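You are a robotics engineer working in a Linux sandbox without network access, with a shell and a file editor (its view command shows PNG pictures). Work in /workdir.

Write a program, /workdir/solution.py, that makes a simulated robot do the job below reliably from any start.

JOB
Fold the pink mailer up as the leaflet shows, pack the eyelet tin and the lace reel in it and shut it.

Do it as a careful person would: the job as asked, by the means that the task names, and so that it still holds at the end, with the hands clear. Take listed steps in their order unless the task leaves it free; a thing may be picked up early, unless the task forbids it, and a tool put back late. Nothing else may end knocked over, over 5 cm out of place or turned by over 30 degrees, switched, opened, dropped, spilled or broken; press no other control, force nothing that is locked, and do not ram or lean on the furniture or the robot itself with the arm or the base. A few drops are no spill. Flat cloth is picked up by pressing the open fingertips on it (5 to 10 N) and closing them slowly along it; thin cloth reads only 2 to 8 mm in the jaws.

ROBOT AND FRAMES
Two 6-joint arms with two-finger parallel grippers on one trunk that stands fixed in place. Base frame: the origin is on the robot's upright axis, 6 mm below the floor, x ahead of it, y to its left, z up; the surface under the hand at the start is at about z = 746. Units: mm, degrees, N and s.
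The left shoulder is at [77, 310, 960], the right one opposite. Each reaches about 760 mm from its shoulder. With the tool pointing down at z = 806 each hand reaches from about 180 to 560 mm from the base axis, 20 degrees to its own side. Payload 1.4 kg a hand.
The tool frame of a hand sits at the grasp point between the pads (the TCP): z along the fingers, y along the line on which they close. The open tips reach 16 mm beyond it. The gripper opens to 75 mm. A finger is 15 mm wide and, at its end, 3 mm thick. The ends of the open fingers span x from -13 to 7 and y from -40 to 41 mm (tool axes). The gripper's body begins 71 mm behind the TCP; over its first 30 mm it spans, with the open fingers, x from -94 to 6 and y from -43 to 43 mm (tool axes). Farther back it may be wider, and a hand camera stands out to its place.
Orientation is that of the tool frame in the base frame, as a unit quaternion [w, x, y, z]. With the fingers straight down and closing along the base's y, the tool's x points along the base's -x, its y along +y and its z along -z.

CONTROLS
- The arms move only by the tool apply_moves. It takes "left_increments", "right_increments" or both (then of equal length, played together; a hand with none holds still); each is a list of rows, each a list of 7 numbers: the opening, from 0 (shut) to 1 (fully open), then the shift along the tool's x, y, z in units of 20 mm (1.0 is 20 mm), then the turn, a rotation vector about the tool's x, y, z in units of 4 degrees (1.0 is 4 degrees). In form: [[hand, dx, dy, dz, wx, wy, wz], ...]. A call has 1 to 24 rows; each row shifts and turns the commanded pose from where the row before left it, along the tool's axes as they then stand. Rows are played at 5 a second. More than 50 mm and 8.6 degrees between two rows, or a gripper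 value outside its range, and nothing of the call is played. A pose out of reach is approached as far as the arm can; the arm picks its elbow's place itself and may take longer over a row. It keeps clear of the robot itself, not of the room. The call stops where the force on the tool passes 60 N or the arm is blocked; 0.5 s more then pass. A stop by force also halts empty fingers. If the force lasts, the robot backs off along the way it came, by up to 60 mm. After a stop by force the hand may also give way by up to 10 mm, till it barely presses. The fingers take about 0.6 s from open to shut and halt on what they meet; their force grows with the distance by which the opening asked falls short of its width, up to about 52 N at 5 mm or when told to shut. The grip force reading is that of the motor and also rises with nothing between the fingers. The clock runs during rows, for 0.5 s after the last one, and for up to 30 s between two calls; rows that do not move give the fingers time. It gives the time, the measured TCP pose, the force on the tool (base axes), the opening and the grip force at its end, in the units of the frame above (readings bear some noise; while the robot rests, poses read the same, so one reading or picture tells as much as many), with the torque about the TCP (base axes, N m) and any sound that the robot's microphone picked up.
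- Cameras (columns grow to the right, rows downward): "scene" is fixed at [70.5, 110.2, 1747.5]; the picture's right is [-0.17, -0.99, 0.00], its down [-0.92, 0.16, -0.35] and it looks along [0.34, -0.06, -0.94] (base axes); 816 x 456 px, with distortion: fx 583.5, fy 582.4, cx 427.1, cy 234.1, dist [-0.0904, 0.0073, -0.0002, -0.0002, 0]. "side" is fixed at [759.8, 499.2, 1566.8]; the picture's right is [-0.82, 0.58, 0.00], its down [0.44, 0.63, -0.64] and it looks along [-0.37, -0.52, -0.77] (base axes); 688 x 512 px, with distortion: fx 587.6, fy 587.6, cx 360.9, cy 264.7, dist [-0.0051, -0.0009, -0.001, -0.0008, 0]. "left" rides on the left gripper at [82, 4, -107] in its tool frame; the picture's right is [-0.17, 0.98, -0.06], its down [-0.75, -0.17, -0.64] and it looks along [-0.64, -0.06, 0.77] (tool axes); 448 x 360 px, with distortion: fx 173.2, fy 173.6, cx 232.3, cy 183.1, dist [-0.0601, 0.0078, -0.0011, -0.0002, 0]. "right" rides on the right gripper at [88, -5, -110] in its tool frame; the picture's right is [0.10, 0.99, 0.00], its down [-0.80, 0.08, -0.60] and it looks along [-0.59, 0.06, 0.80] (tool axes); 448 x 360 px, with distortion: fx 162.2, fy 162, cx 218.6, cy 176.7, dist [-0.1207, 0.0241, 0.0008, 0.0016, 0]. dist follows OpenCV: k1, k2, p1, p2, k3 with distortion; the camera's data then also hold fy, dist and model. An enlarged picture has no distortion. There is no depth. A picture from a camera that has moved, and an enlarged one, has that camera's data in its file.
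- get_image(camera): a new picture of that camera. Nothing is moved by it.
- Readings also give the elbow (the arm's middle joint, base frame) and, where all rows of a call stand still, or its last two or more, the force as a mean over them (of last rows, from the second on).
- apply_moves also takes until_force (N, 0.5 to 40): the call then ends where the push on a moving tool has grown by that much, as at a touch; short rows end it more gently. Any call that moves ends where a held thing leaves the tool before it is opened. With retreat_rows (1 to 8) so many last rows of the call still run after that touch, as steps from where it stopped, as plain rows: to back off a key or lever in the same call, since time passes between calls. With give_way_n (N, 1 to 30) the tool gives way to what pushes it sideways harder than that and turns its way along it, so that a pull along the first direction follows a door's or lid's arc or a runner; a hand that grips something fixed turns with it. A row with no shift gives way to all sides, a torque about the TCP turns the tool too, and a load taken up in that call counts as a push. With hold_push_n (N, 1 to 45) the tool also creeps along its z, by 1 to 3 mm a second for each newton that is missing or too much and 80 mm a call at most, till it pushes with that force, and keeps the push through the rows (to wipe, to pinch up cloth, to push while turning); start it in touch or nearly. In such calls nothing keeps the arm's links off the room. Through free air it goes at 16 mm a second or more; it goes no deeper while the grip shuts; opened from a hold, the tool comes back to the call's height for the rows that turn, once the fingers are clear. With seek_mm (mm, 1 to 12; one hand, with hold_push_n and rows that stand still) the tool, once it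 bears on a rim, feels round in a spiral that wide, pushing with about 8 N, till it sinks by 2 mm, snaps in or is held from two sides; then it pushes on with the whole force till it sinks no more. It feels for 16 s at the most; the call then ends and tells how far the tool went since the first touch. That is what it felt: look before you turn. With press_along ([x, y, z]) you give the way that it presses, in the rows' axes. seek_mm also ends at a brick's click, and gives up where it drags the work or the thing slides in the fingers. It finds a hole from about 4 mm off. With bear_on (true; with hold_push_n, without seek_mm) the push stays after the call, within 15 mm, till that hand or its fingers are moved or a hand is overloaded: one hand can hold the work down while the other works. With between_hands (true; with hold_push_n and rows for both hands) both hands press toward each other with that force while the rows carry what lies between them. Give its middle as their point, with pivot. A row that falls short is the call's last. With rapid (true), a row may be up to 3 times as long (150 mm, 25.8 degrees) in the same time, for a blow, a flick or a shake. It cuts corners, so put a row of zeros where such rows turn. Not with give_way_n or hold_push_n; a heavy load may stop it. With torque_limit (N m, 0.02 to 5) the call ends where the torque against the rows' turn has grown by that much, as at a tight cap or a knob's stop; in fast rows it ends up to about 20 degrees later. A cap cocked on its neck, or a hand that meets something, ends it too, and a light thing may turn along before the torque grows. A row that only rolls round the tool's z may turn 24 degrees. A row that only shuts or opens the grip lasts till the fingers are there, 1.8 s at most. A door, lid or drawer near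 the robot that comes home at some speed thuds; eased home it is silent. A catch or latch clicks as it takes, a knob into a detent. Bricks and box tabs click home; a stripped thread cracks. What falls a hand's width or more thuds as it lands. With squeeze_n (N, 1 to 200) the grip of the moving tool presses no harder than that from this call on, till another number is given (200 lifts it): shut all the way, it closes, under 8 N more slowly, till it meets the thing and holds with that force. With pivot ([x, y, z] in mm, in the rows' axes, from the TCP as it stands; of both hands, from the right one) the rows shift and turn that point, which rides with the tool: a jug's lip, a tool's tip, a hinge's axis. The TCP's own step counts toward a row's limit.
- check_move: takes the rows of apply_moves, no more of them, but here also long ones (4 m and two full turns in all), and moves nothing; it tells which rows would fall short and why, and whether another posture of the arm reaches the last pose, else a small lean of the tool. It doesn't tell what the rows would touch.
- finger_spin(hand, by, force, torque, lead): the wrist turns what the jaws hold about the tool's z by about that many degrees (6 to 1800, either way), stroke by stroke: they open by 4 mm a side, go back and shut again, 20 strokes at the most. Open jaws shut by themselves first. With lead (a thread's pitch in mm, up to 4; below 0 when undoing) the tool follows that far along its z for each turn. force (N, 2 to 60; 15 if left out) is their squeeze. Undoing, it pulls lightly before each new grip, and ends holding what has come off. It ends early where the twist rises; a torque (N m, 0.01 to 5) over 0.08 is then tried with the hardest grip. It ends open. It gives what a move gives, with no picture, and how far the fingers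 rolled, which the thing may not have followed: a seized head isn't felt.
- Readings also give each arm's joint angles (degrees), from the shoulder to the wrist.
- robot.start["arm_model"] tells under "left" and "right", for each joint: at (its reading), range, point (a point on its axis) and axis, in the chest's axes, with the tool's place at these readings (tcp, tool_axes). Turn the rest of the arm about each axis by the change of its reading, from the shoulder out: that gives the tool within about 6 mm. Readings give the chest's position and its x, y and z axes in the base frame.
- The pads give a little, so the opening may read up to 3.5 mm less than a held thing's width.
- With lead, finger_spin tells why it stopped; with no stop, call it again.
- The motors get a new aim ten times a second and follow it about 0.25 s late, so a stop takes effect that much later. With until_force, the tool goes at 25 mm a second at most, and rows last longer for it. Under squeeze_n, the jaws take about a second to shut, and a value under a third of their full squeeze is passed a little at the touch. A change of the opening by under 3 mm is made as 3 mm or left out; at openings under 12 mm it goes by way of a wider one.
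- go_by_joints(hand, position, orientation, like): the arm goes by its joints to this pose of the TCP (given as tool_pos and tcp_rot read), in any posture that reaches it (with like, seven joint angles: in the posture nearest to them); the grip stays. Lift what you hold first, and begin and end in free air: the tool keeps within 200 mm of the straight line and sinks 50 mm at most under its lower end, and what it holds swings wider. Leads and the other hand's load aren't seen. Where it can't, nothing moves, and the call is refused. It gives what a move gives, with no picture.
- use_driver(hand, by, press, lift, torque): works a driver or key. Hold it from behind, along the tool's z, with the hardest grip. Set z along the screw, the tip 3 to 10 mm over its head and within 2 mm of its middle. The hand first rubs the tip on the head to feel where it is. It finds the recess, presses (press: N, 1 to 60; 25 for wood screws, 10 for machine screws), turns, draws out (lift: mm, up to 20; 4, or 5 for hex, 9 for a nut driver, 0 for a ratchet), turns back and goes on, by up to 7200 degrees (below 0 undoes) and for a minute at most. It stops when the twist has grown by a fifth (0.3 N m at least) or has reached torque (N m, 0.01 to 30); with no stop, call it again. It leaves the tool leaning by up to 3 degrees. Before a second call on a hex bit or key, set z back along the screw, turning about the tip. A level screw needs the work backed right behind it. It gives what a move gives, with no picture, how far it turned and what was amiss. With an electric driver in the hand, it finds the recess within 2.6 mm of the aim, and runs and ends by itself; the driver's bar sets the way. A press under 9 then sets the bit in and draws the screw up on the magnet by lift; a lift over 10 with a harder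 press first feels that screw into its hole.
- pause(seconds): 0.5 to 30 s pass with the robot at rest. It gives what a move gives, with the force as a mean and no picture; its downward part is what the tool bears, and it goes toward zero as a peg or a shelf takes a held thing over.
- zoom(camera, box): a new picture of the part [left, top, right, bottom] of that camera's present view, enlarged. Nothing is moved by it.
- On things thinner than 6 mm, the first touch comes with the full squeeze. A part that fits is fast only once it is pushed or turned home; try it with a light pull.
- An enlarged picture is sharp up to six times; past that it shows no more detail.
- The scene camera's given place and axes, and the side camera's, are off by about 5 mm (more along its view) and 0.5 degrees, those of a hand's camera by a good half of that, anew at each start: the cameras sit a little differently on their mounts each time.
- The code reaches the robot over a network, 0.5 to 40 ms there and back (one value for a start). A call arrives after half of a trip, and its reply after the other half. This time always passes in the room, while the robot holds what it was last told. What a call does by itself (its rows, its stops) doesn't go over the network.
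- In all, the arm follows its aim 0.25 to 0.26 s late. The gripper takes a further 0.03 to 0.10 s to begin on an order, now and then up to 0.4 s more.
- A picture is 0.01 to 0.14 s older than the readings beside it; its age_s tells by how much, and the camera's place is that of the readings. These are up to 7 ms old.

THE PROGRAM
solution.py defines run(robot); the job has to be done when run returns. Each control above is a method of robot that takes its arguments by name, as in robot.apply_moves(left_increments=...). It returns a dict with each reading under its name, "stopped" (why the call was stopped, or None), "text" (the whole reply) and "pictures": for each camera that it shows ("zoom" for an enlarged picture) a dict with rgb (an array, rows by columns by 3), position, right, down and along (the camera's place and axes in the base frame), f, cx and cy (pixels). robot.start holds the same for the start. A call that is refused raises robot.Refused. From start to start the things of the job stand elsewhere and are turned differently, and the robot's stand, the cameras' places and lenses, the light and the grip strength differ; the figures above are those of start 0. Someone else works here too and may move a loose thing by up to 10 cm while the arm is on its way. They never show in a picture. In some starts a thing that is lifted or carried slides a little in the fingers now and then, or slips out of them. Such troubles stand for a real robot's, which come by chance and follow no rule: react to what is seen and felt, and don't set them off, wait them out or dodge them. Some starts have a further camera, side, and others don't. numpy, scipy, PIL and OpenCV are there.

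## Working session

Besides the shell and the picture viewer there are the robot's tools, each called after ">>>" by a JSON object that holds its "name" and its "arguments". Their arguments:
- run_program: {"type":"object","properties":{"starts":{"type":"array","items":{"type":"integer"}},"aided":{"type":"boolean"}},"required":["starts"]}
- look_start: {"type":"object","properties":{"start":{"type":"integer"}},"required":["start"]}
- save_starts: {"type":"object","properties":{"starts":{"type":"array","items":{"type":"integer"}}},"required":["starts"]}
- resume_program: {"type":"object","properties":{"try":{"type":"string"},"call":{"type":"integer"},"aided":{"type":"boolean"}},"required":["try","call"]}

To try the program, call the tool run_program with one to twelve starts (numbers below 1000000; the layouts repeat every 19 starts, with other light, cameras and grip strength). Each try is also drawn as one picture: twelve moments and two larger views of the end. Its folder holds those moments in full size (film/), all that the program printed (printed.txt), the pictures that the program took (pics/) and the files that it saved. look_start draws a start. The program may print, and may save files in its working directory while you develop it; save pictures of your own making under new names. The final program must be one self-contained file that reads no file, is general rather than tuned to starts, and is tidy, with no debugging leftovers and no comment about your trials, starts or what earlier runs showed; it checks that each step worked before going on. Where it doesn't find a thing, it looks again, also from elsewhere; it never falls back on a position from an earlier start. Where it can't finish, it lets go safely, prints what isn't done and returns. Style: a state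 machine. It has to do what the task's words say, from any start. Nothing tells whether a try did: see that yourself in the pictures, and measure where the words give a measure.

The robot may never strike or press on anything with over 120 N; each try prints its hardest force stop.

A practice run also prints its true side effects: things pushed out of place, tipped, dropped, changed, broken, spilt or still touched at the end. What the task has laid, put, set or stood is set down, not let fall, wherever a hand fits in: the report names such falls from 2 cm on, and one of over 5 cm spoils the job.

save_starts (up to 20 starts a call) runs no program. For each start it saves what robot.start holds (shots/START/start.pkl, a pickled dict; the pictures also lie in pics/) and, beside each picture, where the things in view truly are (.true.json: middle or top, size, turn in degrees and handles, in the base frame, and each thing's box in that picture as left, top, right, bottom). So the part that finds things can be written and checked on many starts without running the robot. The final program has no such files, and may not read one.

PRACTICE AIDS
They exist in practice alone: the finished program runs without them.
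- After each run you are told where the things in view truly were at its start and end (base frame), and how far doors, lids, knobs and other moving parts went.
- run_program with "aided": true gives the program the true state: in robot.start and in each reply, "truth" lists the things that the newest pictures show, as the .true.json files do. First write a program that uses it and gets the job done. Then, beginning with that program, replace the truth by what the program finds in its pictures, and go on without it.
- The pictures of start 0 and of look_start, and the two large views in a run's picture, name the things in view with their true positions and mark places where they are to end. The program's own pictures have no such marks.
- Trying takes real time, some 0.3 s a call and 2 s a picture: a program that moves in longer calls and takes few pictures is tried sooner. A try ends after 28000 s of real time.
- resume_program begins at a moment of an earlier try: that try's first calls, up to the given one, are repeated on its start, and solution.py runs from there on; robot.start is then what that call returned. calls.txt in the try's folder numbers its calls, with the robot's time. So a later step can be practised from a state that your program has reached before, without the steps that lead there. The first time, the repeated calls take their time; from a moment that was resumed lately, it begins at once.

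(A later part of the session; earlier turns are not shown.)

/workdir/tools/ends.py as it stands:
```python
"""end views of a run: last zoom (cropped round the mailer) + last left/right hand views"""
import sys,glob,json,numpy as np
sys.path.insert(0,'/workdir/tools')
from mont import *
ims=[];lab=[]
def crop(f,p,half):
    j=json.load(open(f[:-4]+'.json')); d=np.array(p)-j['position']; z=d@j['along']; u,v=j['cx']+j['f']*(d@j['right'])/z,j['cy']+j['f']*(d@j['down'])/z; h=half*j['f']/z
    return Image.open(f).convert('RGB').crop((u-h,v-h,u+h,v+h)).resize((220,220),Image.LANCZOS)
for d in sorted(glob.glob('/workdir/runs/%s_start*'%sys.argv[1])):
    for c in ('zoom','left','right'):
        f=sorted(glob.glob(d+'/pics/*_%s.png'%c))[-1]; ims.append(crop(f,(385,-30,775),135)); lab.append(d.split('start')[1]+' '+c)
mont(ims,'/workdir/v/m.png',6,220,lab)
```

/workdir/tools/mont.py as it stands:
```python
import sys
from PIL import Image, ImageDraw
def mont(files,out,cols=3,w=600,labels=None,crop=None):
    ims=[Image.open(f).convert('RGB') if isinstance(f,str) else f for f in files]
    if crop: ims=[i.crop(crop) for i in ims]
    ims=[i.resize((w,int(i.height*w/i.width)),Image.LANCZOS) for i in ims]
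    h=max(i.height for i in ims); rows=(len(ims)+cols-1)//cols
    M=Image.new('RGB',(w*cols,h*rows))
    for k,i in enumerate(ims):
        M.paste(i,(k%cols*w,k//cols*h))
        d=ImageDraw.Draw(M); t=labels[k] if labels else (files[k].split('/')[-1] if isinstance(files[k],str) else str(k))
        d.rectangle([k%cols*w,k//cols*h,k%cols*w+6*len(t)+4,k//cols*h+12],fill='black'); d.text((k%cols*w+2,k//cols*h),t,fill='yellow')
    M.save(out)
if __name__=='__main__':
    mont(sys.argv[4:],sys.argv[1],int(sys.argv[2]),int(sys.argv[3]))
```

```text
truly, parts that move: pink mailer left inner wall turns from 90 (shut) to 0 (open) degrees: -0 at the start, -0 to 109.3 on the way, 85.1 at the end; pink mailer left wall top turns from 90 (shut) to 0 (open) degrees: -0 at the start, -0 to 94.3 on the way, 94.2 at the end; pink mailer left outer wall turns from 90 (shut) to 0 (open) degrees: -0 at the start, -0 to 90.8 on the way, 89.6 at the end; pink mailer left back ear turns from 90 (shut) to 0 (open) degrees: 0 at the start, 0 to 172 on the way, 89.4 at the end; pink mailer left front ear turns from 90 (shut) to 0 (open) degrees: -0 at the start, -10.6 to 172 on the way, 89.4 at the end; pink mailer left lid wing turns from 90 (shut) to 0 (open) degrees: 0 at the start, -1.1 to 172 on the way, 101.9 at the end; pink mailer back wall turns from 90 (shut) to 0 (open) degrees: -0 at the start, -0.4 to 91.3 on the way, 90.9 at the end; pink mailer lid turns from 90 (shut) to 0 (open) degrees: -0 at the start, -4.1 to 82.4 on the way, 82.2 at the end
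The mailer is folded, packed and shut.

start 325: the program ran to its end; ended at 1100 s after 503 calls; force stops 0; side effects: none; picture: runs/159_start325/film.png
truly, at the start (base frame, mm): pink mailer middle [381.0, -137.0, 743.0], turned -97.0 degrees; eyelet tin middle [517.0, 48.0, 750.0], turned 59.0 degrees; pink mailer inside top [385.0, -138.0, 744.0], turned -97.0 degrees; lace reel middle [427.0, -336.0, 750.0], turned 111.0 degrees; pink mailer right front ear middle [293.0, -224.0, 743.0], turned to -0.0 degrees (shut 90.0, open 0.0); pink mailer right outer wall middle [369.0, -245.0, 743.0], turned to -0.0 degrees (shut 90.0, open 0.0); pink mailer right wall top middle [365.0, -279.0, 743.0], turned to -0.0 degrees (shut 90.0, open 0.0); spacer strip middle [449.0, 363.0, 754.0], turned -25.0 degrees; spacer strip middle [452.0, 398.0, 754.0], turned -11.0 degrees; pink mailer right inner wall middle [361.0, -312.0, 743.0], turned to -0.0 degrees (shut 90.0, open 0.0); spacer strip middle [433.0, 302.0, 752.0], turned -11.0 degrees; pink mailer front wall middle [303.0, -128.0, 743.0], turned to 0.0 degrees (shut 90.0, open 0.0); board rest middle [473.0, 397.0, 747.0], turned -44.0 degrees; pink mailer right back ear middle [448.0, -242.0, 743.0], turned to 0.0 degrees (shut 90.0, open 0.0); spacer strip middle [471.0, 493.0, 749.0], turned -11.0 degrees; book page middle [427.0, 209.0, 754.0], turned -101.0 degrees
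truly, at the end (base frame, mm): pink mailer middle [373.0, -33.0, 743.0], turned -91.0 degrees; eyelet tin middle [374.0, -61.0, 753.0], turned 0.0 degrees; pink mailer inside top [377.0, -33.0, 745.0], turned -91.0 degrees; lace reel middle [378.0, -6.0, 753.0], turned 117.0 degrees; book page middle [427.0, 209.0, 754.0], turned -101.0 degrees; board rest middle [473.0, 200.0, 746.0], turned -101.0 degrees; spacer strip middle [433.0, 302.0, 752.0], turned -11.0 degrees; book page middle [519.0, 190.0, 754.0], turned -101.0 degrees; pink mailer right wall top middle [372.0, -108.0, 804.0], turned to 86.0 degrees (shut 90.0, open 0.0); pink mailer left wall top middle [374.0, 43.0, 804.0], turned to 94.8 degrees (shut 90.0, open 0.0); spacer strip middle [449.0, 363.0, 754.0], turned -25.0 degrees; pink mailer left outer wall middle [374.0, 46.0, 774.0], turned to 89.6 degrees (shut 90.0, open 0.0); pink mailer right outer wall middle [372.0, -111.0, 774.0], turned to 89.6 degrees (shut 90.0, open 0.0); pink mailer right back ear middle [399.0, -108.0, 772.0], turned to 89.9 degrees (shut 90.0, open 0.0); pink mailer left back ear middle [401.0, 42.0, 772.0], turned to 89.4 degrees (shut 90.0, open 0.0); pink mailer right inner wall middle [372.0, -104.0, 775.0], turned to 93.3 degrees (shut 90.0, open 0.0)
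truly, parts that move: pink mailer right front ear turns from 90 (shut) to 0 (open) degrees: -0 at the start, -10.9 to 172 on the way, 90 at the end; pink mailer right outer wall turns from 90 (shut) to 0 (open) degrees: -0 at the start, -0 to 90.7 on the way, 89.6 at the end; pink mailer right wall top turns from 90 (shut) to 0 (open) degrees: -0 at the start, -0.1 to 98.8 on the way, 86 at the end; pink mailer right inner wall turns from 90 (shut) to 0 (open) degrees: -0 at the start, -0.1 to 109.4 on the way, 93.3 at the end; pink mailer front wall turns from 90 (shut) to 0 (open) degrees: 0 at the start, 0 to 140.1 on the way, 89.2 at the end; pink mailer right back ear turns from 90 (shut) to 0 (open) degrees: 0 at the start, 0 to 172 on the way, 89.9 at the end; pink mailer left inner wall turns from 90 (shut) to 0 (open) degrees: -0 at the start, -0 to 109.4 on the way, 84.5 at the end; pink mailer left wall top turns from 90 (shut) to 0 (open) degrees: -0 at the start, -0 to 95 on the way, 94.8 at the end
The mailer is folded, packed and shut.

start 326: the program ran to its end; ended at 1100 s after 495 calls; force stops 0; side effects: none; picture: runs/159_start326/film.png
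truly, at the start (base frame, mm): pink mailer middle [363.0, -92.0, 744.0], turned -91.0 degrees; eyelet tin middle [591.0, 98.0, 752.0], turned -33.0 degrees; pink mailer inside top [367.0, -92.0, 746.0], turned -91.0 degrees; lace reel middle [594.0, -360.0, 751.0], turned -3.0 degrees; yellow baby t-shirt middle [322.0, -553.0, 764.0], its own corners (two of the hem, then the upper outer ends) [[243.0, -614.0, 745.0], [295.0, -612.0, 765.0], [392.0, -653.0, 746.0], [309.0, -454.0, 744.0]], the middle of its top edge [398.0, -603.0, 751.0], 26% lying open; board rest middle [461.0, 431.0, 748.0], turned -13.0 degrees; spacer strip middle [488.0, 361.0, 753.0], turned -15.0 degrees; spacer strip middle [500.0, 408.0, 752.0], turned -15.0 degrees; spacer strip middle [494.0, 311.0, 751.0], turned -31.0 degrees; spacer strip middle [529.0, 481.0, 751.0], turned -8.0 degrees; spacer strip middle [525.0, 503.0, 752.0], turned -15.0 degrees; book page middle [438.0, 186.0, 757.0], turned -97.0 degrees; board rest middle [479.0, 181.0, 748.0], turned -97.0 degrees; pink mailer right inner wall middle [360.0, -268.0, 744.0], turned to -0.0 degrees (shut 90.0, open 0.0); book page middle [520.0, 176.0, 757.0], turned -97.0 degrees; book page middle [590.0, 580.0, 756.0], turned -119.0 degrees
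truly, at the end (base frame, mm): pink mailer middle [376.0, -43.0, 745.0], turned -91.0 degrees; eyelet tin middle [378.0, -14.0, 755.0], turned -10.0 degrees; pink mailer inside top [380.0, -43.0, 746.0], turned -91.0 degrees; lace reel middle [385.0, -73.0, 754.0], turned -1.0 degrees; book page middle [438.0, 186.0, 757.0], turned -97.0 degrees; board rest middle [479.0, 181.0, 748.0], turned -97.0 degrees; book page middle [520.0, 176.0, 757.0], turned -97.0 degrees; pink mailer right wall top middle [375.0, -118.0, 806.0], turned to 87.5 degrees (shut 90.0, open 0.0); pink mailer left wall top middle [377.0, 32.0, 805.0], turned to 94.8 degrees (shut 90.0, open 0.0); pink mailer right outer wall middle [375.0, -122.0, 775.0], turned to 89.6 degrees (shut 90.0, open 0.0); spacer strip middle [494.0, 311.0, 751.0], turned -31.0 degrees; pink mailer right back ear middle [402.0, -119.0, 773.0], turned to 89.9 degrees (shut 90.0, open 0.0); pink mailer left outer wall middle [378.0, 35.0, 775.0], turned to 89.6 degrees (shut 90.0, open 0.0); pink mailer left back ear middle [404.0, 32.0, 773.0], turned to 89.4 degrees (shut 90.0, open 0.0); pink mailer right inner wall middle [375.0, -115.0, 776.0], turned to 91.9 degrees (shut 90.0, open 0.0); pink mailer left inner wall middle [377.0, 28.0, 775.0], turned to 84.5 degrees (shut 90.0, open 0.0)
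truly, parts that move: pink mailer right inner wall turns from 90 (shut) to 0 (open) degrees: -0 at the start, -0 to 109.9 on the way, 91.9 at the end; pink mailer right wall top turns from 90 (shut) to 0 (open) degrees: -0 at the start, -0 to 99.5 on the way, 87.5 at the end; pink mailer right front ear turns from 90 (shut) to 0 (open) degrees: -0 at the start, -20.9 to 172 on the way, 89.9 at the end; pink mailer right outer wall turns from 90 (shut) to 0 (open) degrees: -0 at the start, -0 to 90.5 on the way, 89.6 at the end; pink mailer right back ear turns from 90 (shut) to 0 (open) degrees: 0 at the start, 0 to 172 on the way, 89.9 at the end; pink mailer left inner wall turns from 90 (shut) to 0 (open) degrees: -0 at the start, -0 to 110 on the way, 84.5 at the end; pink mailer left wall top turns from 90 (shut) to 0 (open) degrees: -0 at the start, -0 to 95 on the way, 94.8 at the end; pink mailer left outer wall turns from 90 (shut) to 0 (open) degrees: -0 at the start, -0 to 91.4 on the way, 89.6 at the end
The mailer is folded, packed and shut.

start 327: the program ran to its end; ended at 1057 s after 491 calls; force stops 0; side effects: none; picture: runs/159_start327/film.png
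truly, at the start (base frame, mm): pink mailer middle [436.0, -11.0, 743.0], turned -81.0 degrees; eyelet tin middle [687.0, 296.0, 750.0], turned -120.0 degrees; pink mailer inside top [440.0, -11.0, 745.0], turned -81.0 degrees; lace reel middle [616.0, -177.0, 751.0], turned -180.0 degrees; spacer strip middle [440.0, 521.0, 754.0], turned -3.0 degrees; spacer strip middle [443.0, 569.0, 754.0], turned -3.0 degrees; board rest middle [422.0, 603.0, 747.0], turned 20.0 degrees; spacer strip middle [437.0, 474.0, 744.0], turned -3.0 degrees; spacer strip middle [446.0, 617.0, 753.0], turned -4.0 degrees; spacer strip middle [448.0, 665.0, 751.0], turned -4.0 degrees; book page middle [461.0, 335.0, 755.0], turned -114.0 degrees; yellow baby t-shirt middle [452.0, -408.0, 763.0], its own corners (two of the hem, then the upper outer ends) [[387.0, -483.0, 743.0], [438.0, -472.0, 763.0], [541.0, -493.0, 745.0], [421.0, -313.0, 743.0]], the middle of its top edge [537.0, -442.0, 750.0], 26% lying open; book back board middle [587.0, 561.0, 765.0], turned -93.0 degrees; board rest middle [502.0, 316.0, 746.0], turned -114.0 degrees; thumb nut middle [582.0, 389.0, 748.0], turned 45.0 degrees; book page middle [543.0, 298.0, 755.0], turned -114.0 degrees
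truly, at the end (base frame, mm): pink mailer middle [382.0, -29.0, 743.0], turned -91.0 degrees; eyelet tin middle [386.0, -2.0, 753.0], turned 176.0 degrees; pink mailer inside top [386.0, -29.0, 745.0], turned -91.0 degrees; lace reel middle [388.0, -61.0, 754.0], turned 163.0 degrees; book page middle [461.0, 335.0, 755.0], turned -114.0 degrees; pink mailer right wall top middle [381.0, -105.0, 804.0], turned to 87.9 degrees (shut 90.0, open 0.0); yellow baby t-shirt middle [452.0, -408.0, 763.0], its own corners (two of the hem, then the upper outer ends) [[387.0, -483.0, 743.0], [438.0, -472.0, 763.0], [541.0, -493.0, 745.0], [421.0, -313.0, 743.0]], the middle of its top edge [537.0, -442.0, 750.0], 26% lying open; board rest middle [502.0, 316.0, 746.0], turned -114.0 degrees; pink mailer left wall top middle [384.0, 46.0, 804.0], turned to 94.8 degrees (shut 90.0, open 0.0); book page middle [543.0, 298.0, 755.0], turned -114.0 degrees; pink mailer right outer wall middle [381.0, -108.0, 774.0], turned to 89.5 degrees (shut 90.0, open 0.0); pink mailer right back ear middle [408.0, -105.0, 772.0], turned to 89.4 degrees (shut 90.0, open 0.0); pink mailer left outer wall middle [384.0, 49.0, 774.0], turned to 89.6 degrees (shut 90.0, open 0.0); pink mailer left back ear middle [411.0, 45.0, 772.0], turned to 89.4 degrees (shut 90.0, open 0.0); pink mailer right inner wall middle [381.0, -101.0, 775.0], turned to 91.4 degrees (shut 90.0, open 0.0); pink mailer right lid wing middle [382.0, -95.0, 780.0], turned to 93.9 degrees (shut 90.0, open 0.0)
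truly, parts that move: pink mailer left inner wall turns from 90 (shut) to 0 (open) degrees: -0 at the start, -0 to 109.2 on the way, 84.5 at the end; pink mailer right inner wall turns from 90 (shut) to 0 (open) degrees: -0 at the start, -0 to 110 on the way, 91.4 at the end; pink mailer left wall top turns from 90 (shut) to 0 (open) degrees: -0 at the start, -0 to 95 on the way, 94.8 at the end; pink mailer left outer wall turns from 90 (shut) to 0 (open) degrees: -0 at the start, -0 to 91.1 on the way, 89.6 at the end; pink mailer left back ear turns from 90 (shut) to 0 (open) degrees: 0 at the start, 0 to 172 on the way, 89.4 at the end; pink mailer left front ear turns from 90 (shut) to 0 (open) degrees: -0 at the start, -17.5 to 172 on the way, 89.4 at the end; pink mailer left lid wing turns from 90 (shut) to 0 (open) degrees: 0 at the start, -1.5 to 170.1 on the way, 100.1 at the end; pink mailer back wall turns from 90 (shut) to 0 (open) degrees: -0 at the start, -0 to 91.3 on the way, 91.2 at the end
The mailer is folded, packed and shut.

start 328: the program ran to its end; ended at 1094 s after 505 calls; force stops 0; side effects: none; picture: runs/159_start328/film.png
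truly, at the start (base frame, mm): pink mailer middle [234.0, 114.0, 734.0], turned -90.0 degrees; eyelet tin middle [370.0, 318.0, 741.0], turned -57.0 degrees; pink mailer inside top [238.0, 114.0, 736.0], turned -90.0 degrees; lace reel middle [479.0, 22.0, 741.0], turned 160.0 degrees; yellow baby t-shirt middle [371.0, -384.0, 754.0], its own corners (two of the hem, then the upper outer ends) [[325.0, -472.0, 734.0], [372.0, -450.0, 755.0], [477.0, -446.0, 736.0], [319.0, -299.0, 734.0]], the middle of its top edge [462.0, -398.0, 741.0], 26% lying open; spacer strip middle [129.0, 606.0, 743.0], turned 10.0 degrees; book back board middle [279.0, 589.0, 755.0], turned -80.0 degrees; spacer strip middle [122.0, 648.0, 742.0], turned 10.0 degrees; spacer strip middle [128.0, 532.0, 745.0], turned 19.0 degrees; spacer strip middle [104.0, 568.0, 745.0], turned -12.0 degrees; board rest middle [103.0, 577.0, 738.0], turned 29.0 degrees; book page middle [159.0, 761.0, 746.0], turned -84.0 degrees; book cover middle [249.0, 770.0, 746.0], turned -84.0 degrees; spacer strip middle [153.0, 465.0, 735.0], turned 8.0 degrees; board rest middle [249.0, 770.0, 738.0], turned -84.0 degrees; book page middle [340.0, 779.0, 746.0], turned -84.0 degrees
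truly, at the end (base frame, mm): pink mailer middle [387.0, -25.0, 734.0], turned -90.0 degrees; eyelet tin middle [391.0, 7.0, 744.0], turned 0.0 degrees; pink mailer inside top [391.0, -25.0, 736.0], turned -90.0 degrees; lace reel middle [394.0, -49.0, 744.0], turned -175.0 degrees; yellow baby t-shirt middle [371.0, -384.0, 754.0], its own corners (two of the hem, then the upper outer ends) [[325.0, -472.0, 734.0], [372.0, -450.0, 755.0], [477.0, -446.0, 736.0], [319.0, -299.0, 734.0]], the middle of its top edge [462.0, -398.0, 741.0], 26% lying open; pink mailer left wall top middle [387.0, 50.0, 795.0], turned to 92.0 degrees (shut 90.0, open 0.0); pink mailer right wall top middle [387.0, -100.0, 796.0], turned to 85.5 degrees (shut 90.0, open 0.0); pink mailer left outer wall middle [387.0, 53.0, 765.0], turned to 89.6 degrees (shut 90.0, open 0.0); pink mailer right outer wall middle [387.0, -104.0, 765.0], turned to 89.6 degrees (shut 90.0, open 0.0); pink mailer left back ear middle [414.0, 50.0, 763.0], turned to 89.9 degrees (shut 90.0, open 0.0); pink mailer right back ear middle [414.0, -100.0, 763.0], turned to 89.8 degrees (shut 90.0, open 0.0); mailer leaflet middle [621.0, 256.0, 865.0], turned -76.0 degrees; pink mailer left inner wall middle [387.0, 46.0, 765.0], turned to 87.3 degrees (shut 90.0, open 0.0); pink mailer right inner wall middle [387.0, -97.0, 766.0], turned to 93.8 degrees (shut 90.0, open 0.0); pink mailer left front ear middle [359.0, 50.0, 764.0], turned to 90.0 degrees (shut 90.0, open 0.0); pink mailer left lid wing middle [389.0, 38.0, 771.0], turned to 100.1 degrees (shut 90.0, open 0.0)
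truly, parts that move: pink mailer left inner wall turns from 90 (shut) to 0 (open) degrees: -0 at the start, -0 to 109.4 on the way, 87.3 at the end; pink mailer left wall top turns from 90 (shut) to 0 (open) degrees: -0 at the start, -0 to 93.3 on the way, 92 at the end; pink mailer left outer wall turns from 90 (shut) to 0 (open) degrees: -0 at the start, -0 to 90.8 on the way, 89.6 at the end; pink mailer left back ear turns from 90 (shut) to 0 (open) degrees: 0 at the start, 0 to 172 on the way, 89.9 at the end; pink mailer left front ear turns from 90 (shut) to 0 (open) degrees: -0 at the start, -11.2 to 172 on the way, 90 at the end; pink mailer left lid wing turns from 90 (shut) to 0 (open) degrees: 0 at the start, -1.5 to 171.9 on the way, 100.1 at the end; pink mailer back wall turns from 90 (shut) to 0 (open) degrees: -0 at the start, -0.2 to 91.3 on the way, 91.3 at the end; pink mailer lid turns from 90 (shut) to 0 (open) degrees: -0 at the start, -6.1 to 91.5 on the way, 91.5 at the end
pack the eyelet tin: the eyelet tin is not where it lay
The mailer is folded, packed and shut.

start 329: the program ran to its end; ended at 1124 s after 527 calls; force stops 0; side effects: none; picture: runs/159_start329/film.png
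truly, at the start (base frame, mm): pink mailer middle [429.0, 142.0, 742.0], turned -77.0 degrees; eyelet tin middle [597.0, 7.0, 749.0], turned 24.0 degrees; pink mailer inside top [433.0, 143.0, 743.0], turned -77.0 degrees; lace reel middle [538.0, 385.0, 750.0], turned 135.0 degrees; pink mailer left inner wall middle [388.0, 313.0, 742.0], turned to -0.0 degrees (shut 90.0, open 0.0); pink mailer left front ear middle [331.0, 218.0, 742.0], turned to -0.0 degrees (shut 90.0, open 0.0); pink mailer left wall top middle [396.0, 281.0, 742.0], turned to -0.0 degrees (shut 90.0, open 0.0); book page middle [319.0, 449.0, 754.0], turned -77.0 degrees; pink mailer left outer wall middle [404.0, 248.0, 742.0], turned to -0.0 degrees (shut 90.0, open 0.0); yellow baby t-shirt middle [543.0, -305.0, 762.0], its own corners (two of the hem, then the upper outer ends) [[501.0, -395.0, 742.0], [546.0, -370.0, 762.0], [651.0, -362.0, 743.0], [486.0, -223.0, 741.0]], the middle of its top edge [634.0, -314.0, 748.0], 26% lying open; board rest middle [364.0, 460.0, 746.0], turned -77.0 degrees; book page middle [410.0, 470.0, 754.0], turned -77.0 degrees; pink mailer left back ear middle [482.0, 254.0, 742.0], turned to 0.0 degrees (shut 90.0, open 0.0); pink mailer front wall middle [352.0, 124.0, 742.0], turned to 0.0 degrees (shut 90.0, open 0.0); spacer strip middle [285.0, 539.0, 751.0], turned 12.0 degrees; thumb nut middle [507.0, 442.0, 746.0], turned 93.0 degrees
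truly, at the end (base frame, mm): pink mailer middle [372.0, -27.0, 742.0], turned -91.0 degrees; eyelet tin middle [371.0, -66.0, 752.0], turned 1.0 degrees; lace reel middle [358.0, 2.0, 753.0], turned 124.0 degrees; yellow baby t-shirt middle [542.0, -305.0, 761.0], its own corners (two of the hem, then the upper outer ends) [[501.0, -395.0, 742.0], [546.0, -370.0, 762.0], [651.0, -362.0, 743.0], [486.0, -223.0, 741.0]], the middle of its top edge [633.0, -314.0, 748.0], 26% lying open; pink mailer right wall top middle [371.0, -103.0, 803.0], turned to 89.5 degrees (shut 90.0, open 0.0); pink mailer left wall top middle [373.0, 48.0, 803.0], turned to 94.8 degrees (shut 90.0, open 0.0); pink mailer right back ear middle [398.0, -103.0, 770.0], turned to 89.4 degrees (shut 90.0, open 0.0); pink mailer right outer wall middle [371.0, -106.0, 773.0], turned to 89.5 degrees (shut 90.0, open 0.0); pink mailer right inner wall middle [371.0, -99.0, 773.0], turned to 89.8 degrees (shut 90.0, open 0.0); pink mailer left outer wall middle [373.0, 51.0, 773.0], turned to 89.6 degrees (shut 90.0, open 0.0); pink mailer right lid wing middle [372.0, -93.0, 778.0], turned to 92.6 degrees (shut 90.0, open 0.0); pink mailer left back ear middle [400.0, 47.0, 770.0], turned to 89.4 degrees (shut 90.0, open 0.0); pink mailer left inner wall middle [373.0, 44.0, 773.0], turned to 84.5 degrees (shut 90.0, open 0.0); pink mailer left lid wing middle [375.0, 36.0, 779.0], turned to 100.2 degrees (shut 90.0, open 0.0); pink mailer left front ear middle [345.0, 48.0, 771.0], turned to 89.4 degrees (shut 90.0, open 0.0); pink mailer lid middle [372.0, -27.0, 801.0], turned to 91.5 degrees (shut 90.0, open 0.0)
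truly, parts that move: pink mailer left inner wall turns from 90 (shut) to 0 (open) degrees: -0 at the start, -0 to 106.1 on the way, 84.5 at the end; pink mailer left front ear turns from 90 (shut) to 0 (open) degrees: -0 at the start, -7.4 to 172 on the way, 89.4 at the end; pink mailer left wall top turns from 90 (shut) to 0 (open) degrees: -0 at the start, -0 to 95.3 on the way, 94.8 at the end; pink mailer left outer wall turns from 90 (shut) to 0 (open) degrees: -0 at the start, -0 to 91.2 on the way, 89.6 at the end; pink mailer left back ear turns from 90 (shut) to 0 (open) degrees: 0 at the start, 0 to 172 on the way, 89.4 at the end; pink mailer front wall turns from 90 (shut) to 0 (open) degrees: 0 at the start, 0 to 138.5 on the way, 89.2 at the end; pink mailer left lid wing turns from 90 (shut) to 0 (open) degrees: 0 at the start, -1.3 to 169.3 on the way, 100.2 at the end; pink mailer back wall turns from 90 (shut) to 0 (open) degrees: -0 at the start, -0.1 to 91.3 on the way, 91.2 at the end
The mailer is folded, packed and shut.

start 330: the program ran to its end; ended at 1079 s after 473 calls; force stops 0; side effects: none; picture: runs/159_start330/film.png
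truly, at the start (base frame, mm): pink mailer middle [268.0, -76.0, 735.0], turned -128.0 degrees; eyelet tin middle [466.0, 153.0, 742.0], turned 123.0 degrees; pink mailer inside top [271.0, -79.0, 736.0], turned -128.0 degrees; lace reel middle [230.0, -335.0, 742.0], turned -101.0 degrees; pink mailer right lid wing middle [336.0, -244.0, 735.0], turned to 0.0 degrees (shut 90.0, open 0.0); pink mailer left front ear middle [266.0, 48.0, 735.0], turned to -0.0 degrees (shut 90.0, open 0.0); pink mailer right back ear middle [269.0, -200.0, 735.0], turned to 0.0 degrees (shut 90.0, open 0.0); pink mailer left outer wall middle [335.0, 9.0, 735.0], turned to -0.0 degrees (shut 90.0, open 0.0); pink mailer lid middle [391.0, -174.0, 735.0], turned to -0.0 degrees (shut 90.0, open 0.0); pink mailer left wall top middle [356.0, 36.0, 735.0], turned to -0.0 degrees (shut 90.0, open 0.0); pink mailer front wall middle [206.0, -27.0, 735.0], turned to 0.0 degrees (shut 90.0, open 0.0); pink mailer back wall middle [330.0, -126.0, 735.0], turned to -0.0 degrees (shut 90.0, open 0.0); pink mailer left inner wall middle [377.0, 62.0, 735.0], turned to -0.0 degrees (shut 90.0, open 0.0); pink mailer tuck flap middle [450.0, -220.0, 735.0], turned to -0.0 degrees (shut 90.0, open 0.0); pink mailer left back ear middle [389.0, -49.0, 735.0], turned to 0.0 degrees (shut 90.0, open 0.0); pink mailer right outer wall middle [200.0, -162.0, 735.0], turned to -0.0 degrees (shut 90.0, open 0.0)
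truly, at the end (base frame, mm): pink mailer middle [378.0, -51.0, 735.0], turned -96.0 degrees; eyelet tin middle [385.0, -22.0, 745.0], turned 173.0 degrees; pink mailer inside top [382.0, -52.0, 736.0], turned -96.0 degrees; lace reel middle [381.0, -79.0, 745.0], turned -53.0 degrees; book page middle [387.0, 262.0, 747.0], turned -98.0 degrees; board rest middle [340.0, 269.0, 738.0], turned -98.0 degrees; thumb nut middle [516.0, 239.0, 739.0], turned 58.0 degrees; pink mailer left wall top middle [387.0, 24.0, 795.0], turned to 94.8 degrees (shut 90.0, open 0.0); pink mailer right wall top middle [370.0, -126.0, 796.0], turned to 88.1 degrees (shut 90.0, open 0.0); book page middle [294.0, 276.0, 747.0], turned -98.0 degrees; pink mailer right back ear middle [397.0, -129.0, 763.0], turned to 89.4 degrees (shut 90.0, open 0.0); pink mailer left outer wall middle [387.0, 27.0, 765.0], turned to 89.6 degrees (shut 90.0, open 0.0); pink mailer right outer wall middle [370.0, -129.0, 765.0], turned to 89.5 degrees (shut 90.0, open 0.0); thumb nut middle [437.0, 349.0, 739.0], turned 22.0 degrees; pink mailer left back ear middle [413.0, 20.0, 763.0], turned to 90.0 degrees (shut 90.0, open 0.0); pink mailer left inner wall middle [386.0, 20.0, 765.0], turned to 84.5 degrees (shut 90.0, open 0.0)
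truly, parts that move: pink mailer right lid wing turns from 90 (shut) to 0 (open) degrees: 0 at the start, -0.7 to 169 on the way, 96.4 at the end; pink mailer left front ear turns from 90 (shut) to 0 (open) degrees: -0 at the start, -12.5 to 172 on the way, 90 at the end; pink mailer right back ear turns from 90 (shut) to 0 (open) degrees: 0 at the start, 0 to 172 on the way, 89.4 at the end; pink mailer left outer wall turns from 90 (shut) to 0 (open) degrees: -0 at the start, -0 to 91.3 on the way, 89.6 at the end; pink mailer lid turns from 90 (shut) to 0 (open) degrees: -0 at the start, -5.1 to 91.5 on the way, 91.5 at the end; pink mailer left wall top turns from 90 (shut) to 0 (open) degrees: -0 at the start, -0 to 94.8 on the way, 94.8 at the end; pink mailer front wall turns from 90 (shut) to 0 (open) degrees: 0 at the start, 0 to 140.9 on the way, 89.2 at the end; pink mailer back wall turns from 90 (shut) to 0 (open) degrees: -0 at the start, -0 to 91.3 on the way, 91.2 at the end
The mailer is folded, packed and shut.

start 331: the program ran to its end; ended at 1155 s after 518 calls; force stops 0; side effects: none; picture: runs/159_start331/film.png
truly, at the start (base frame, mm): pink mailer middle [369.0, 134.0, 740.0], turned -69.0 degrees; eyelet tin middle [570.0, 6.0, 746.0], turned -132.0 degrees; pink mailer inside top [373.0, 136.0, 741.0], turned -69.0 degrees; lace reel middle [415.0, 370.0, 747.0], turned 105.0 degrees; pink mailer left inner wall middle [307.0, 299.0, 740.0], turned to -0.0 degrees (shut 90.0, open 0.0); pink mailer left wall top middle [319.0, 268.0, 740.0], turned to -0.0 degrees (shut 90.0, open 0.0); pink mailer left back ear middle [408.0, 252.0, 740.0], turned to 0.0 degrees (shut 90.0, open 0.0); pink mailer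 left outer wall middle [330.0, 236.0, 740.0], turned to -0.0 degrees (shut 90.0, open 0.0); pink mailer left lid wing middle [485.0, 273.0, 740.0], turned to 0.0 degrees (shut 90.0, open 0.0); yellow baby t-shirt middle [484.0, -269.0, 760.0], its own corners (two of the hem, then the upper outer ends) [[443.0, -360.0, 740.0], [488.0, -335.0, 760.0], [593.0, -325.0, 741.0], [426.0, -188.0, 739.0]], the middle of its top edge [575.0, -278.0, 747.0], 26% lying open; book page middle [341.0, 503.0, 751.0], turned -77.0 degrees; thumb nut middle [430.0, 479.0, 744.0], turned 132.0 degrees; pink mailer left front ear middle [262.0, 197.0, 740.0], turned to -0.0 degrees (shut 90.0, open 0.0); board rest middle [294.0, 492.0, 743.0], turned -77.0 degrees; book page middle [248.0, 481.0, 751.0], turned -77.0 degrees; pink mailer back wall middle [444.0, 162.0, 740.0], turned to -0.0 degrees (shut 90.0, open 0.0)
truly, at the end (base frame, mm): pink mailer middle [383.0, -31.0, 740.0], turned -90.0 degrees; eyelet tin middle [384.0, -2.0, 749.0], turned 178.0 degrees; pink mailer inside top [387.0, -31.0, 741.0], turned -90.0 degrees; lace reel middle [385.0, -62.0, 750.0], turned 93.0 degrees; yellow baby t-shirt middle [484.0, -269.0, 760.0], its own corners (two of the hem, then the upper outer ends) [[443.0, -360.0, 740.0], [488.0, -335.0, 760.0], [593.0, -325.0, 742.0], [425.0, -188.0, 740.0]], the middle of its top edge [575.0, -278.0, 747.0], 26% lying open; pink mailer left wall top middle [383.0, 44.0, 801.0], turned to 94.4 degrees (shut 90.0, open 0.0); pink mailer right wall top middle [383.0, -106.0, 801.0], turned to 87.4 degrees (shut 90.0, open 0.0); pink mailer left outer wall middle [383.0, 48.0, 771.0], turned to 89.6 degrees (shut 90.0, open 0.0); pink mailer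 left back ear middle [410.0, 44.0, 768.0], turned to 90.0 degrees (shut 90.0, open 0.0); pink mailer right outer wall middle [383.0, -109.0, 771.0], turned to 89.5 degrees (shut 90.0, open 0.0); pink mailer right back ear middle [410.0, -106.0, 768.0], turned to 89.4 degrees (shut 90.0, open 0.0); pink mailer left inner wall middle [383.0, 41.0, 771.0], turned to 84.9 degrees (shut 90.0, open 0.0); pink mailer right inner wall middle [383.0, -102.0, 772.0], turned to 91.9 degrees (shut 90.0, open 0.0); pink mailer left lid wing middle [384.0, 32.0, 777.0], turned to 101.1 degrees (shut 90.0, open 0.0); pink mailer left front ear middle [355.0, 44.0, 769.0], turned to 90.0 degrees (shut 90.0, open 0.0); pink mailer right lid wing middle [384.0, -96.0, 777.0], turned to 95.0 degrees (shut 90.0, open 0.0)
truly, parts that move: pink mailer left inner wall turns from 90 (shut) to 0 (open) degrees: -0 at the start, -0 to 109.3 on the way, 84.9 at the end; pink mailer left wall top turns from 90 (shut) to 0 (open) degrees: -0 at the start, -0 to 94.4 on the way, 94.4 at the end; pink mailer left back ear turns from 90 (shut) to 0 (open) degrees: 0 at the start, 0 to 172 on the way, 90 at the end; pink mailer left outer wall turns from 90 (shut) to 0 (open) degrees: -0 at the start, -0 to 91.8 on the way, 89.6 at the end; pink mailer left lid wing turns from 90 (shut) to 0 (open) degrees: 0 at the start, -1.4 to 171.2 on the way, 101.1 at the end; pink mailer left front ear turns from 90 (shut) to 0 (open) degrees: -0 at the start, -11.1 to 172 on the way, 90 at the end; pink mailer back wall turns from 90 (shut) to 0 (open) degrees: -0 at the start, -0 to 91.3 on the way, 91.2 at the end; pink mailer lid turns from 90 (shut) to 0 (open) degrees: -0 at the start, -5.4 to 91.5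 on the way, 91.5 at the end
move the eyelet tin aside: the eyelet tin is not where it lay
The mailer is folded, packed and shut.

start 332: the program ran to its end; ended at 1072 s after 481 calls; force stops 0; side effects: none; picture: runs/159_start332/film.png
truly, at the start (base frame, mm): pink mailer middle [330.0, -178.0, 737.0], turned -107.0 degrees; eyelet tin middle [513.0, -26.0, 744.0], turned 96.0 degrees; pink mailer inside top [334.0, -179.0, 739.0], turned -107.0 degrees; lace reel middle [499.0, -405.0, 745.0], turned -115.0 degrees; board rest middle [364.0, 350.0, 741.0], turned -30.0 degrees; spacer strip middle [400.0, 349.0, 746.0], turned -11.0 degrees; pink mailer right back ear middle [376.0, -293.0, 737.0], turned to 0.0 degrees (shut 90.0, open 0.0); pink mailer right inner wall middle [278.0, -346.0, 737.0], turned to -0.0 degrees (shut 90.0, open 0.0); pink mailer right wall top middle [288.0, -315.0, 737.0], turned to -0.0 degrees (shut 90.0, open 0.0); spacer strip middle [409.0, 410.0, 747.0], turned 0.0 degrees; spacer strip middle [402.0, 312.0, 744.0], turned -24.0 degrees; pink mailer right outer wall middle [298.0, -282.0, 737.0], turned to -0.0 degrees (shut 90.0, open 0.0); spacer strip middle [418.0, 438.0, 747.0], turned -11.0 degrees; pink mailer right lid wing middle [454.0, -310.0, 737.0], turned to 0.0 degrees (shut 90.0, open 0.0); spacer strip middle [427.0, 482.0, 738.0], turned -11.0 degrees; pink mailer right front ear middle [227.0, -247.0, 737.0], turned to -0.0 degrees (shut 90.0, open 0.0)
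truly, at the end (base frame, mm): pink mailer middle [368.0, 9.0, 737.0], turned -90.0 degrees; eyelet tin middle [369.0, -21.0, 747.0], turned 1.0 degrees; lace reel middle [376.0, 38.0, 748.0], turned -103.0 degrees; book page middle [415.0, 206.0, 749.0], turned -120.0 degrees; spacer strip middle [402.0, 312.0, 744.0], turned -24.0 degrees; board rest middle [453.0, 184.0, 741.0], turned -120.0 degrees; spacer strip middle [400.0, 349.0, 746.0], turned -11.0 degrees; board rest middle [364.0, 350.0, 741.0], turned -30.0 degrees; book page middle [490.0, 163.0, 749.0], turned -120.0 degrees; pink mailer left wall top middle [367.0, 84.0, 798.0], turned to 94.2 degrees (shut 90.0, open 0.0); pink mailer right wall top middle [368.0, -66.0, 799.0], turned to 86.2 degrees (shut 90.0, open 0.0); pink mailer left outer wall middle [367.0, 87.0, 768.0], turned to 89.6 degrees (shut 90.0, open 0.0); thumb nut middle [539.0, 267.0, 741.0], turned 104.0 degrees; pink mailer left back ear middle [394.0, 84.0, 766.0], turned to 89.9 degrees (shut 90.0, open 0.0); pink mailer left inner wall middle [367.0, 80.0, 768.0], turned to 85.1 degrees (shut 90.0, open 0.0); pink mailer right outer wall middle [368.0, -70.0, 768.0], turned to 89.6 degrees (shut 90.0, open 0.0)
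truly, parts that move: pink mailer right back ear turns from 90 (shut) to 0 (open) degrees: 0 at the start, 0 to 172 on the way, 89.6 at the end; pink mailer right inner wall turns from 90 (shut) to 0 (open) degrees: -0 at the start, -0 to 110 on the way, 93.1 at the end; pink mailer right wall top turns from 90 (shut) to 0 (open) degrees: -0 at the start, -0 to 98.6 on the way, 86.2 at the end; pink mailer right outer wall turns from 90 (shut) to 0 (open) degrees: -0 at the start, -0 to 90.7 on the way, 89.6 at the end; pink mailer right lid wing turns from 90 (shut) to 0 (open) degrees: 0 at the start, -1.3 to 172 on the way, 98.7 at the end; pink mailer right front ear turns from 90 (shut) to 0 (open) degrees: -0 at the start, -22.8 to 172 on the way, 89.5 at the end; pink mailer left inner wall turns from 90 (shut) to 0 (open) degrees: -0 at the start, -0 to 109.4 on the way, 85.1 at the end; pink mailer left wall top turns from 90 (shut) to 0 (open) degrees: -0 at the start, -0 to 94.7 on the way, 94.2 at the end
The mailer is folded, packed and shut.

start 333: the program ran to its end; ended at 1143 s after 549 calls; force stops 0; side effects: none; picture: runs/159_start333/film.png
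truly, at the start (base frame, mm): pink mailer middle [471.0, 31.0, 738.0], turned -86.0 degrees; eyelet tin middle [659.0, 291.0, 745.0], turned 55.0 degrees; pink mailer inside top [475.0, 31.0, 739.0], turned -86.0 degrees; lace reel middle [635.0, -157.0, 745.0], turned -143.0 degrees; pink mailer left front ear middle [387.0, 122.0, 738.0], turned to -0.0 degrees (shut 90.0, open 0.0); pink mailer left inner wall middle [459.0, 207.0, 738.0], turned to -0.0 degrees (shut 90.0, open 0.0); pink mailer left wall top middle [461.0, 174.0, 738.0], turned to -0.0 degrees (shut 90.0, open 0.0); book page middle [385.0, 336.0, 749.0], turned -119.0 degrees; pink mailer left outer wall middle [464.0, 140.0, 738.0], turned to -0.0 degrees (shut 90.0, open 0.0); book page middle [461.0, 293.0, 749.0], turned -119.0 degrees; board rest middle [423.0, 315.0, 741.0], turned -119.0 degrees; yellow baby t-shirt middle [428.0, -422.0, 758.0], its own corners (two of the hem, then the upper outer ends) [[366.0, -500.0, 738.0], [416.0, -486.0, 758.0], [520.0, -504.0, 739.0], [393.0, -329.0, 737.0]], the middle of its top edge [514.0, -453.0, 744.0], 26% lying open; pink mailer front wall middle [392.0, 26.0, 738.0], turned to 0.0 degrees (shut 90.0, open 0.0); pink mailer left back ear middle [542.0, 133.0, 738.0], turned to 0.0 degrees (shut 90.0, open 0.0); thumb nut middle [556.0, 302.0, 742.0], turned 96.0 degrees; pink mailer back wall middle [551.0, 37.0, 738.0], turned to -0.0 degrees (shut 90.0, open 0.0)
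truly, at the end (base frame, mm): pink mailer middle [374.0, -30.0, 738.0], turned -91.0 degrees; eyelet tin middle [372.0, -2.0, 748.0], turned -2.0 degrees; pink mailer inside top [378.0, -30.0, 739.0], turned -91.0 degrees; lace reel middle [378.0, -59.0, 748.0], turned -162.0 degrees; book page middle [461.0, 293.0, 749.0], turned -119.0 degrees; board rest middle [423.0, 315.0, 741.0], turned -119.0 degrees; book page middle [385.0, 336.0, 749.0], turned -119.0 degrees; pink mailer right wall top middle [372.0, -105.0, 799.0], turned to 87.7 degrees (shut 90.0, open 0.0); pink mailer left wall top middle [375.0, 45.0, 799.0], turned to 94.8 degrees (shut 90.0, open 0.0); yellow baby t-shirt middle [428.0, -422.0, 758.0], its own corners (two of the hem, then the upper outer ends) [[366.0, -500.0, 738.0], [416.0, -486.0, 758.0], [520.0, -504.0, 739.0], [393.0, -329.0, 737.0]], the middle of its top edge [514.0, -453.0, 744.0], 26% lying open; pink mailer left outer wall middle [375.0, 48.0, 769.0], turned to 89.6 degrees (shut 90.0, open 0.0); pink mailer right outer wall middle [372.0, -109.0, 769.0], turned to 89.5 degrees (shut 90.0, open 0.0); pink mailer right back ear middle [399.0, -106.0, 766.0], turned to 89.4 degrees (shut 90.0, open 0.0); pink mailer left back ear middle [402.0, 44.0, 766.0], turned to 89.7 degrees (shut 90.0, open 0.0); pink mailer right inner wall middle [372.0, -102.0, 769.0], turned to 91.6 degrees (shut 90.0, open 0.0); pink mailer left inner wall middle [375.0, 41.0, 769.0], turned to 84.5 degrees (shut 90.0, open 0.0)
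truly, parts that move: pink mailer left front ear turns from 90 (shut) to 0 (open) degrees: -0 at the start, -12.1 to 172 on the way, 89.8 at the end; pink mailer left inner wall turns from 90 (shut) to 0 (open) degrees: -0 at the start, -0 to 106 on the way, 84.5 at the end; pink mailer left wall top turns from 90 (shut) to 0 (open) degrees: -0 at the start, -0 to 94.9 on the way, 94.8 at the end; pink mailer left outer wall turns from 90 (shut) to 0 (open) degrees: -0 at the start, -0 to 91 on the way, 89.6 at the end; pink mailer front wall turns from 90 (shut) to 0 (open) degrees: 0 at the start, 0 to 140.7 on the way, 89.2 at the end; pink mailer left back ear turns from 90 (shut) to 0 (open) degrees: 0 at the start, 0 to 172 on the way, 89.7 at the end; pink mailer back wall turns from 90 (shut) to 0 (open) degrees: -0 at the start, -0.1 to 91.3 on the way, 91.2 at the end; pink mailer left lid wing turns from 90 (shut) to 0 (open) degrees: 0 at the start, -1.3 to 171.2 on the way, 101.4 at the end
The mailer is folded, packed and shut.
```

```bash
cd /workdir; python3 tools/ends.py 159; cat tools/zooms.py; ls runs/159_start324/pics | tail -50 | grep png | tr '\n' ' '
```

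```text
"""zooms.py <try> <from> [to] [cam] [half]: crops round the mailer"""
import sys,glob,json,numpy as np
sys.path.insert(0,'/workdir/tools')
from mont import *
a=sys.argv; lo=int(a[2]); hi=int(a[3]) if len(a)>3 else 9999; cam=a[4] if len(a)>4 else 'zoom'; half=float(a[5]) if len(a)>5 else 170
def crop(f,p,half):
    j=json.load(open(f[:-4]+'.json')); d=np.array(p)-j['position']; z=d@j['along']; u,v=j['cx']+j['f']*(d@j['right'])/z,j['cy']+j['f']*(d@j['down'])/z; h=half*j['f']/z
    return Image.open(f).convert('RGB').crop((u-h,v-h,u+h,v+h)).resize((300,300),Image.LANCZOS)
F=[f for f in sorted(glob.glob('/workdir/runs/%s/pics/*_%s.png'%(a[1],cam))) if lo<=int(f.split('/')[-1][:3])<=hi]
mont([crop(f,(400,-10,775),half) for f in F],'/workdir/v/m.png',5,300,[f.split('/')[-1][:3] for f in F])
427_right.png 436_zoom.png 437_left.png 438_right.png 456_zoom.png 457_left.png 458_right.png 476_zoom.png 477_left.png 478_right.png 490_zoom.png 491_left.png 492_right.png 499_zoom.png 500_left.png 501_right.png 528_zoom.png 529_left.png 530_right.png 535_zoom.png 536_left.png 537_right.png 542_zoom.png 543_left.png 544_right.png 
```

View /workdir/v/m.png

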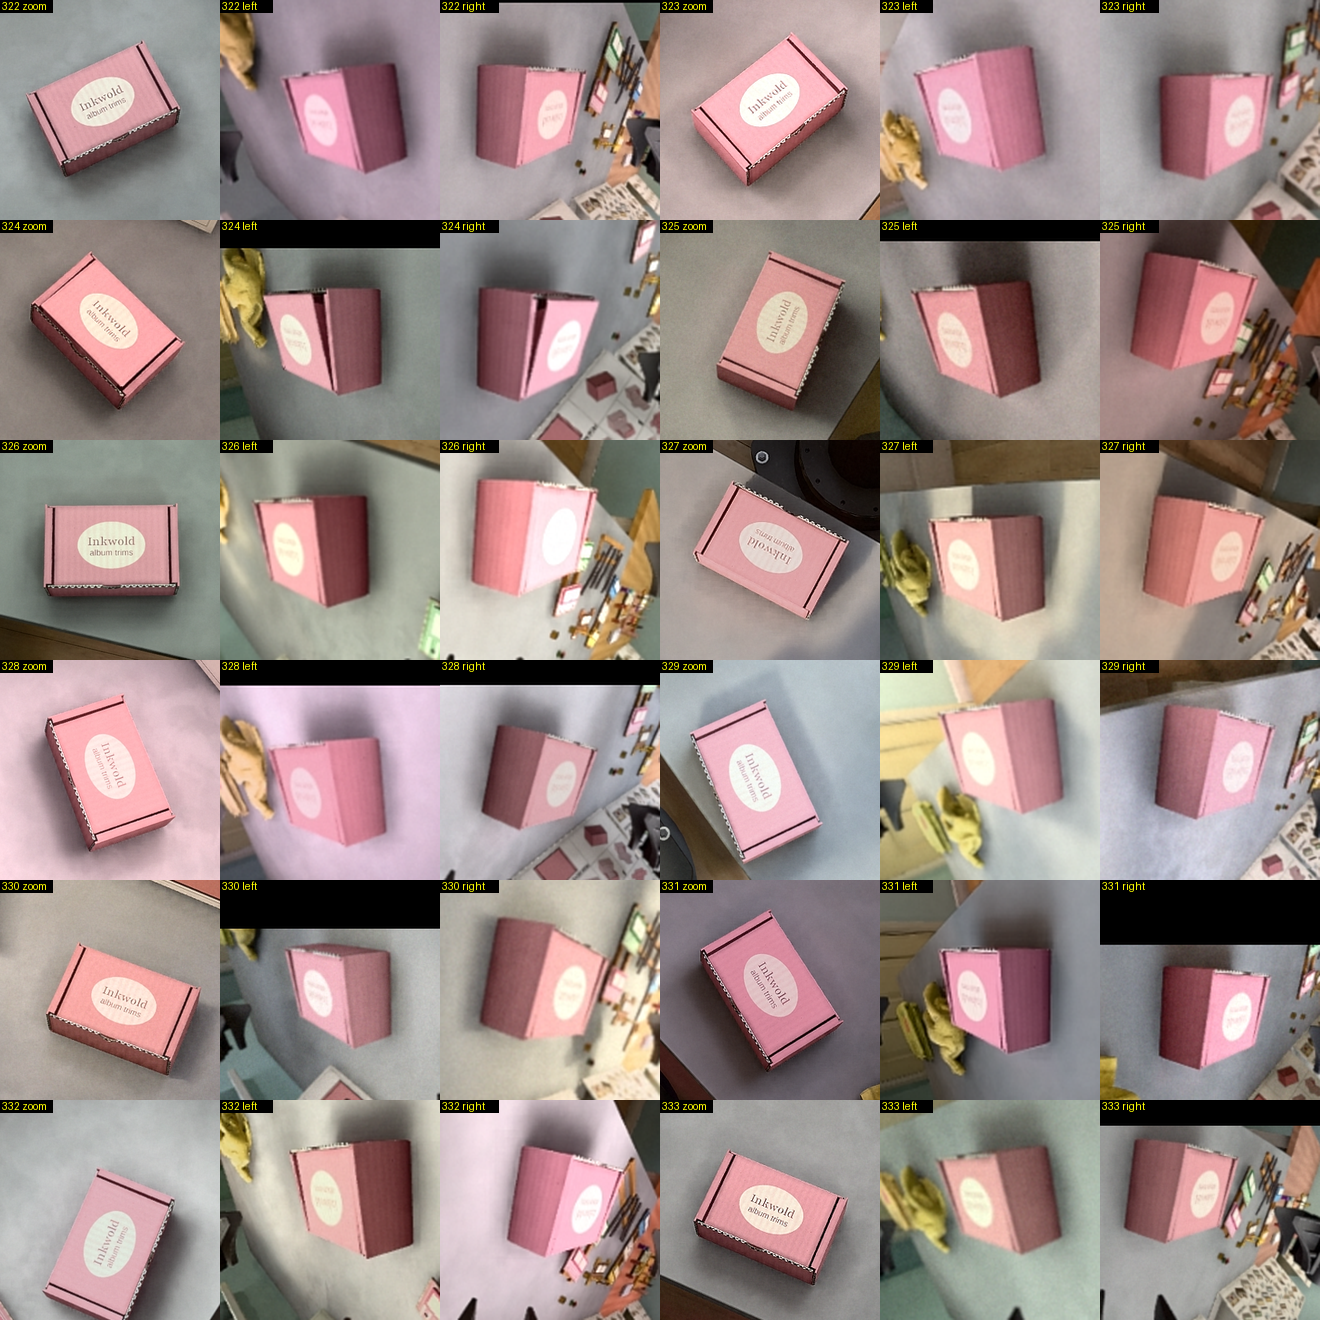

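```bash
cd /workdir && python3 tools/zooms.py 159_start324 400 530 zoom 110; ls runs/159_start324/pics | grep zoom.png | tail -12 | tr '\n' ' '; sed -n '/^def handles/,/^Grasp/p' src/i_room.py
```

```text
380_zoom.png 398_zoom.png 408_zoom.png 422_zoom.png 436_zoom.png 456_zoom.png 476_zoom.png 490_zoom.png 499_zoom.png 528_zoom.png 535_zoom.png 542_zoom.png def handles(job):
    """The ways to take hold of the mailer."""
    if job.angles['front'] > 70:
        open_above = job.angles['lid'] + job.angles['flap'] / 5 < 25
        return [(hand, None) for hand in HANDS if open_above and not 20 < job.angles[hand + ' outer'] < 80]
    return [(hand, lean) for hand in HANDS for lean in (0, 15, 30) if job.angles[hand + ' back ear'] > 70]


def shift_mailer(job, spot):
    def margin(handle, floor):
        return Rehearsal(job, lambda dry: slide_mailer(dry, spot, *handle)).arm_margin(AMPLE, floor)

    handle, _ = choose(handles(job), lambda handle: (handle[1] or 0) / 15, margin)
    slide_mailer(job, spot, *handle)


# ---------------------------------------------------------------- moving and packing the things

GRASP = vec(0, 0, 10)
PACK_LEAN = 35
Grasp = namedtuple('Grasp', 'hand heading lean width askew lengthwise')
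```

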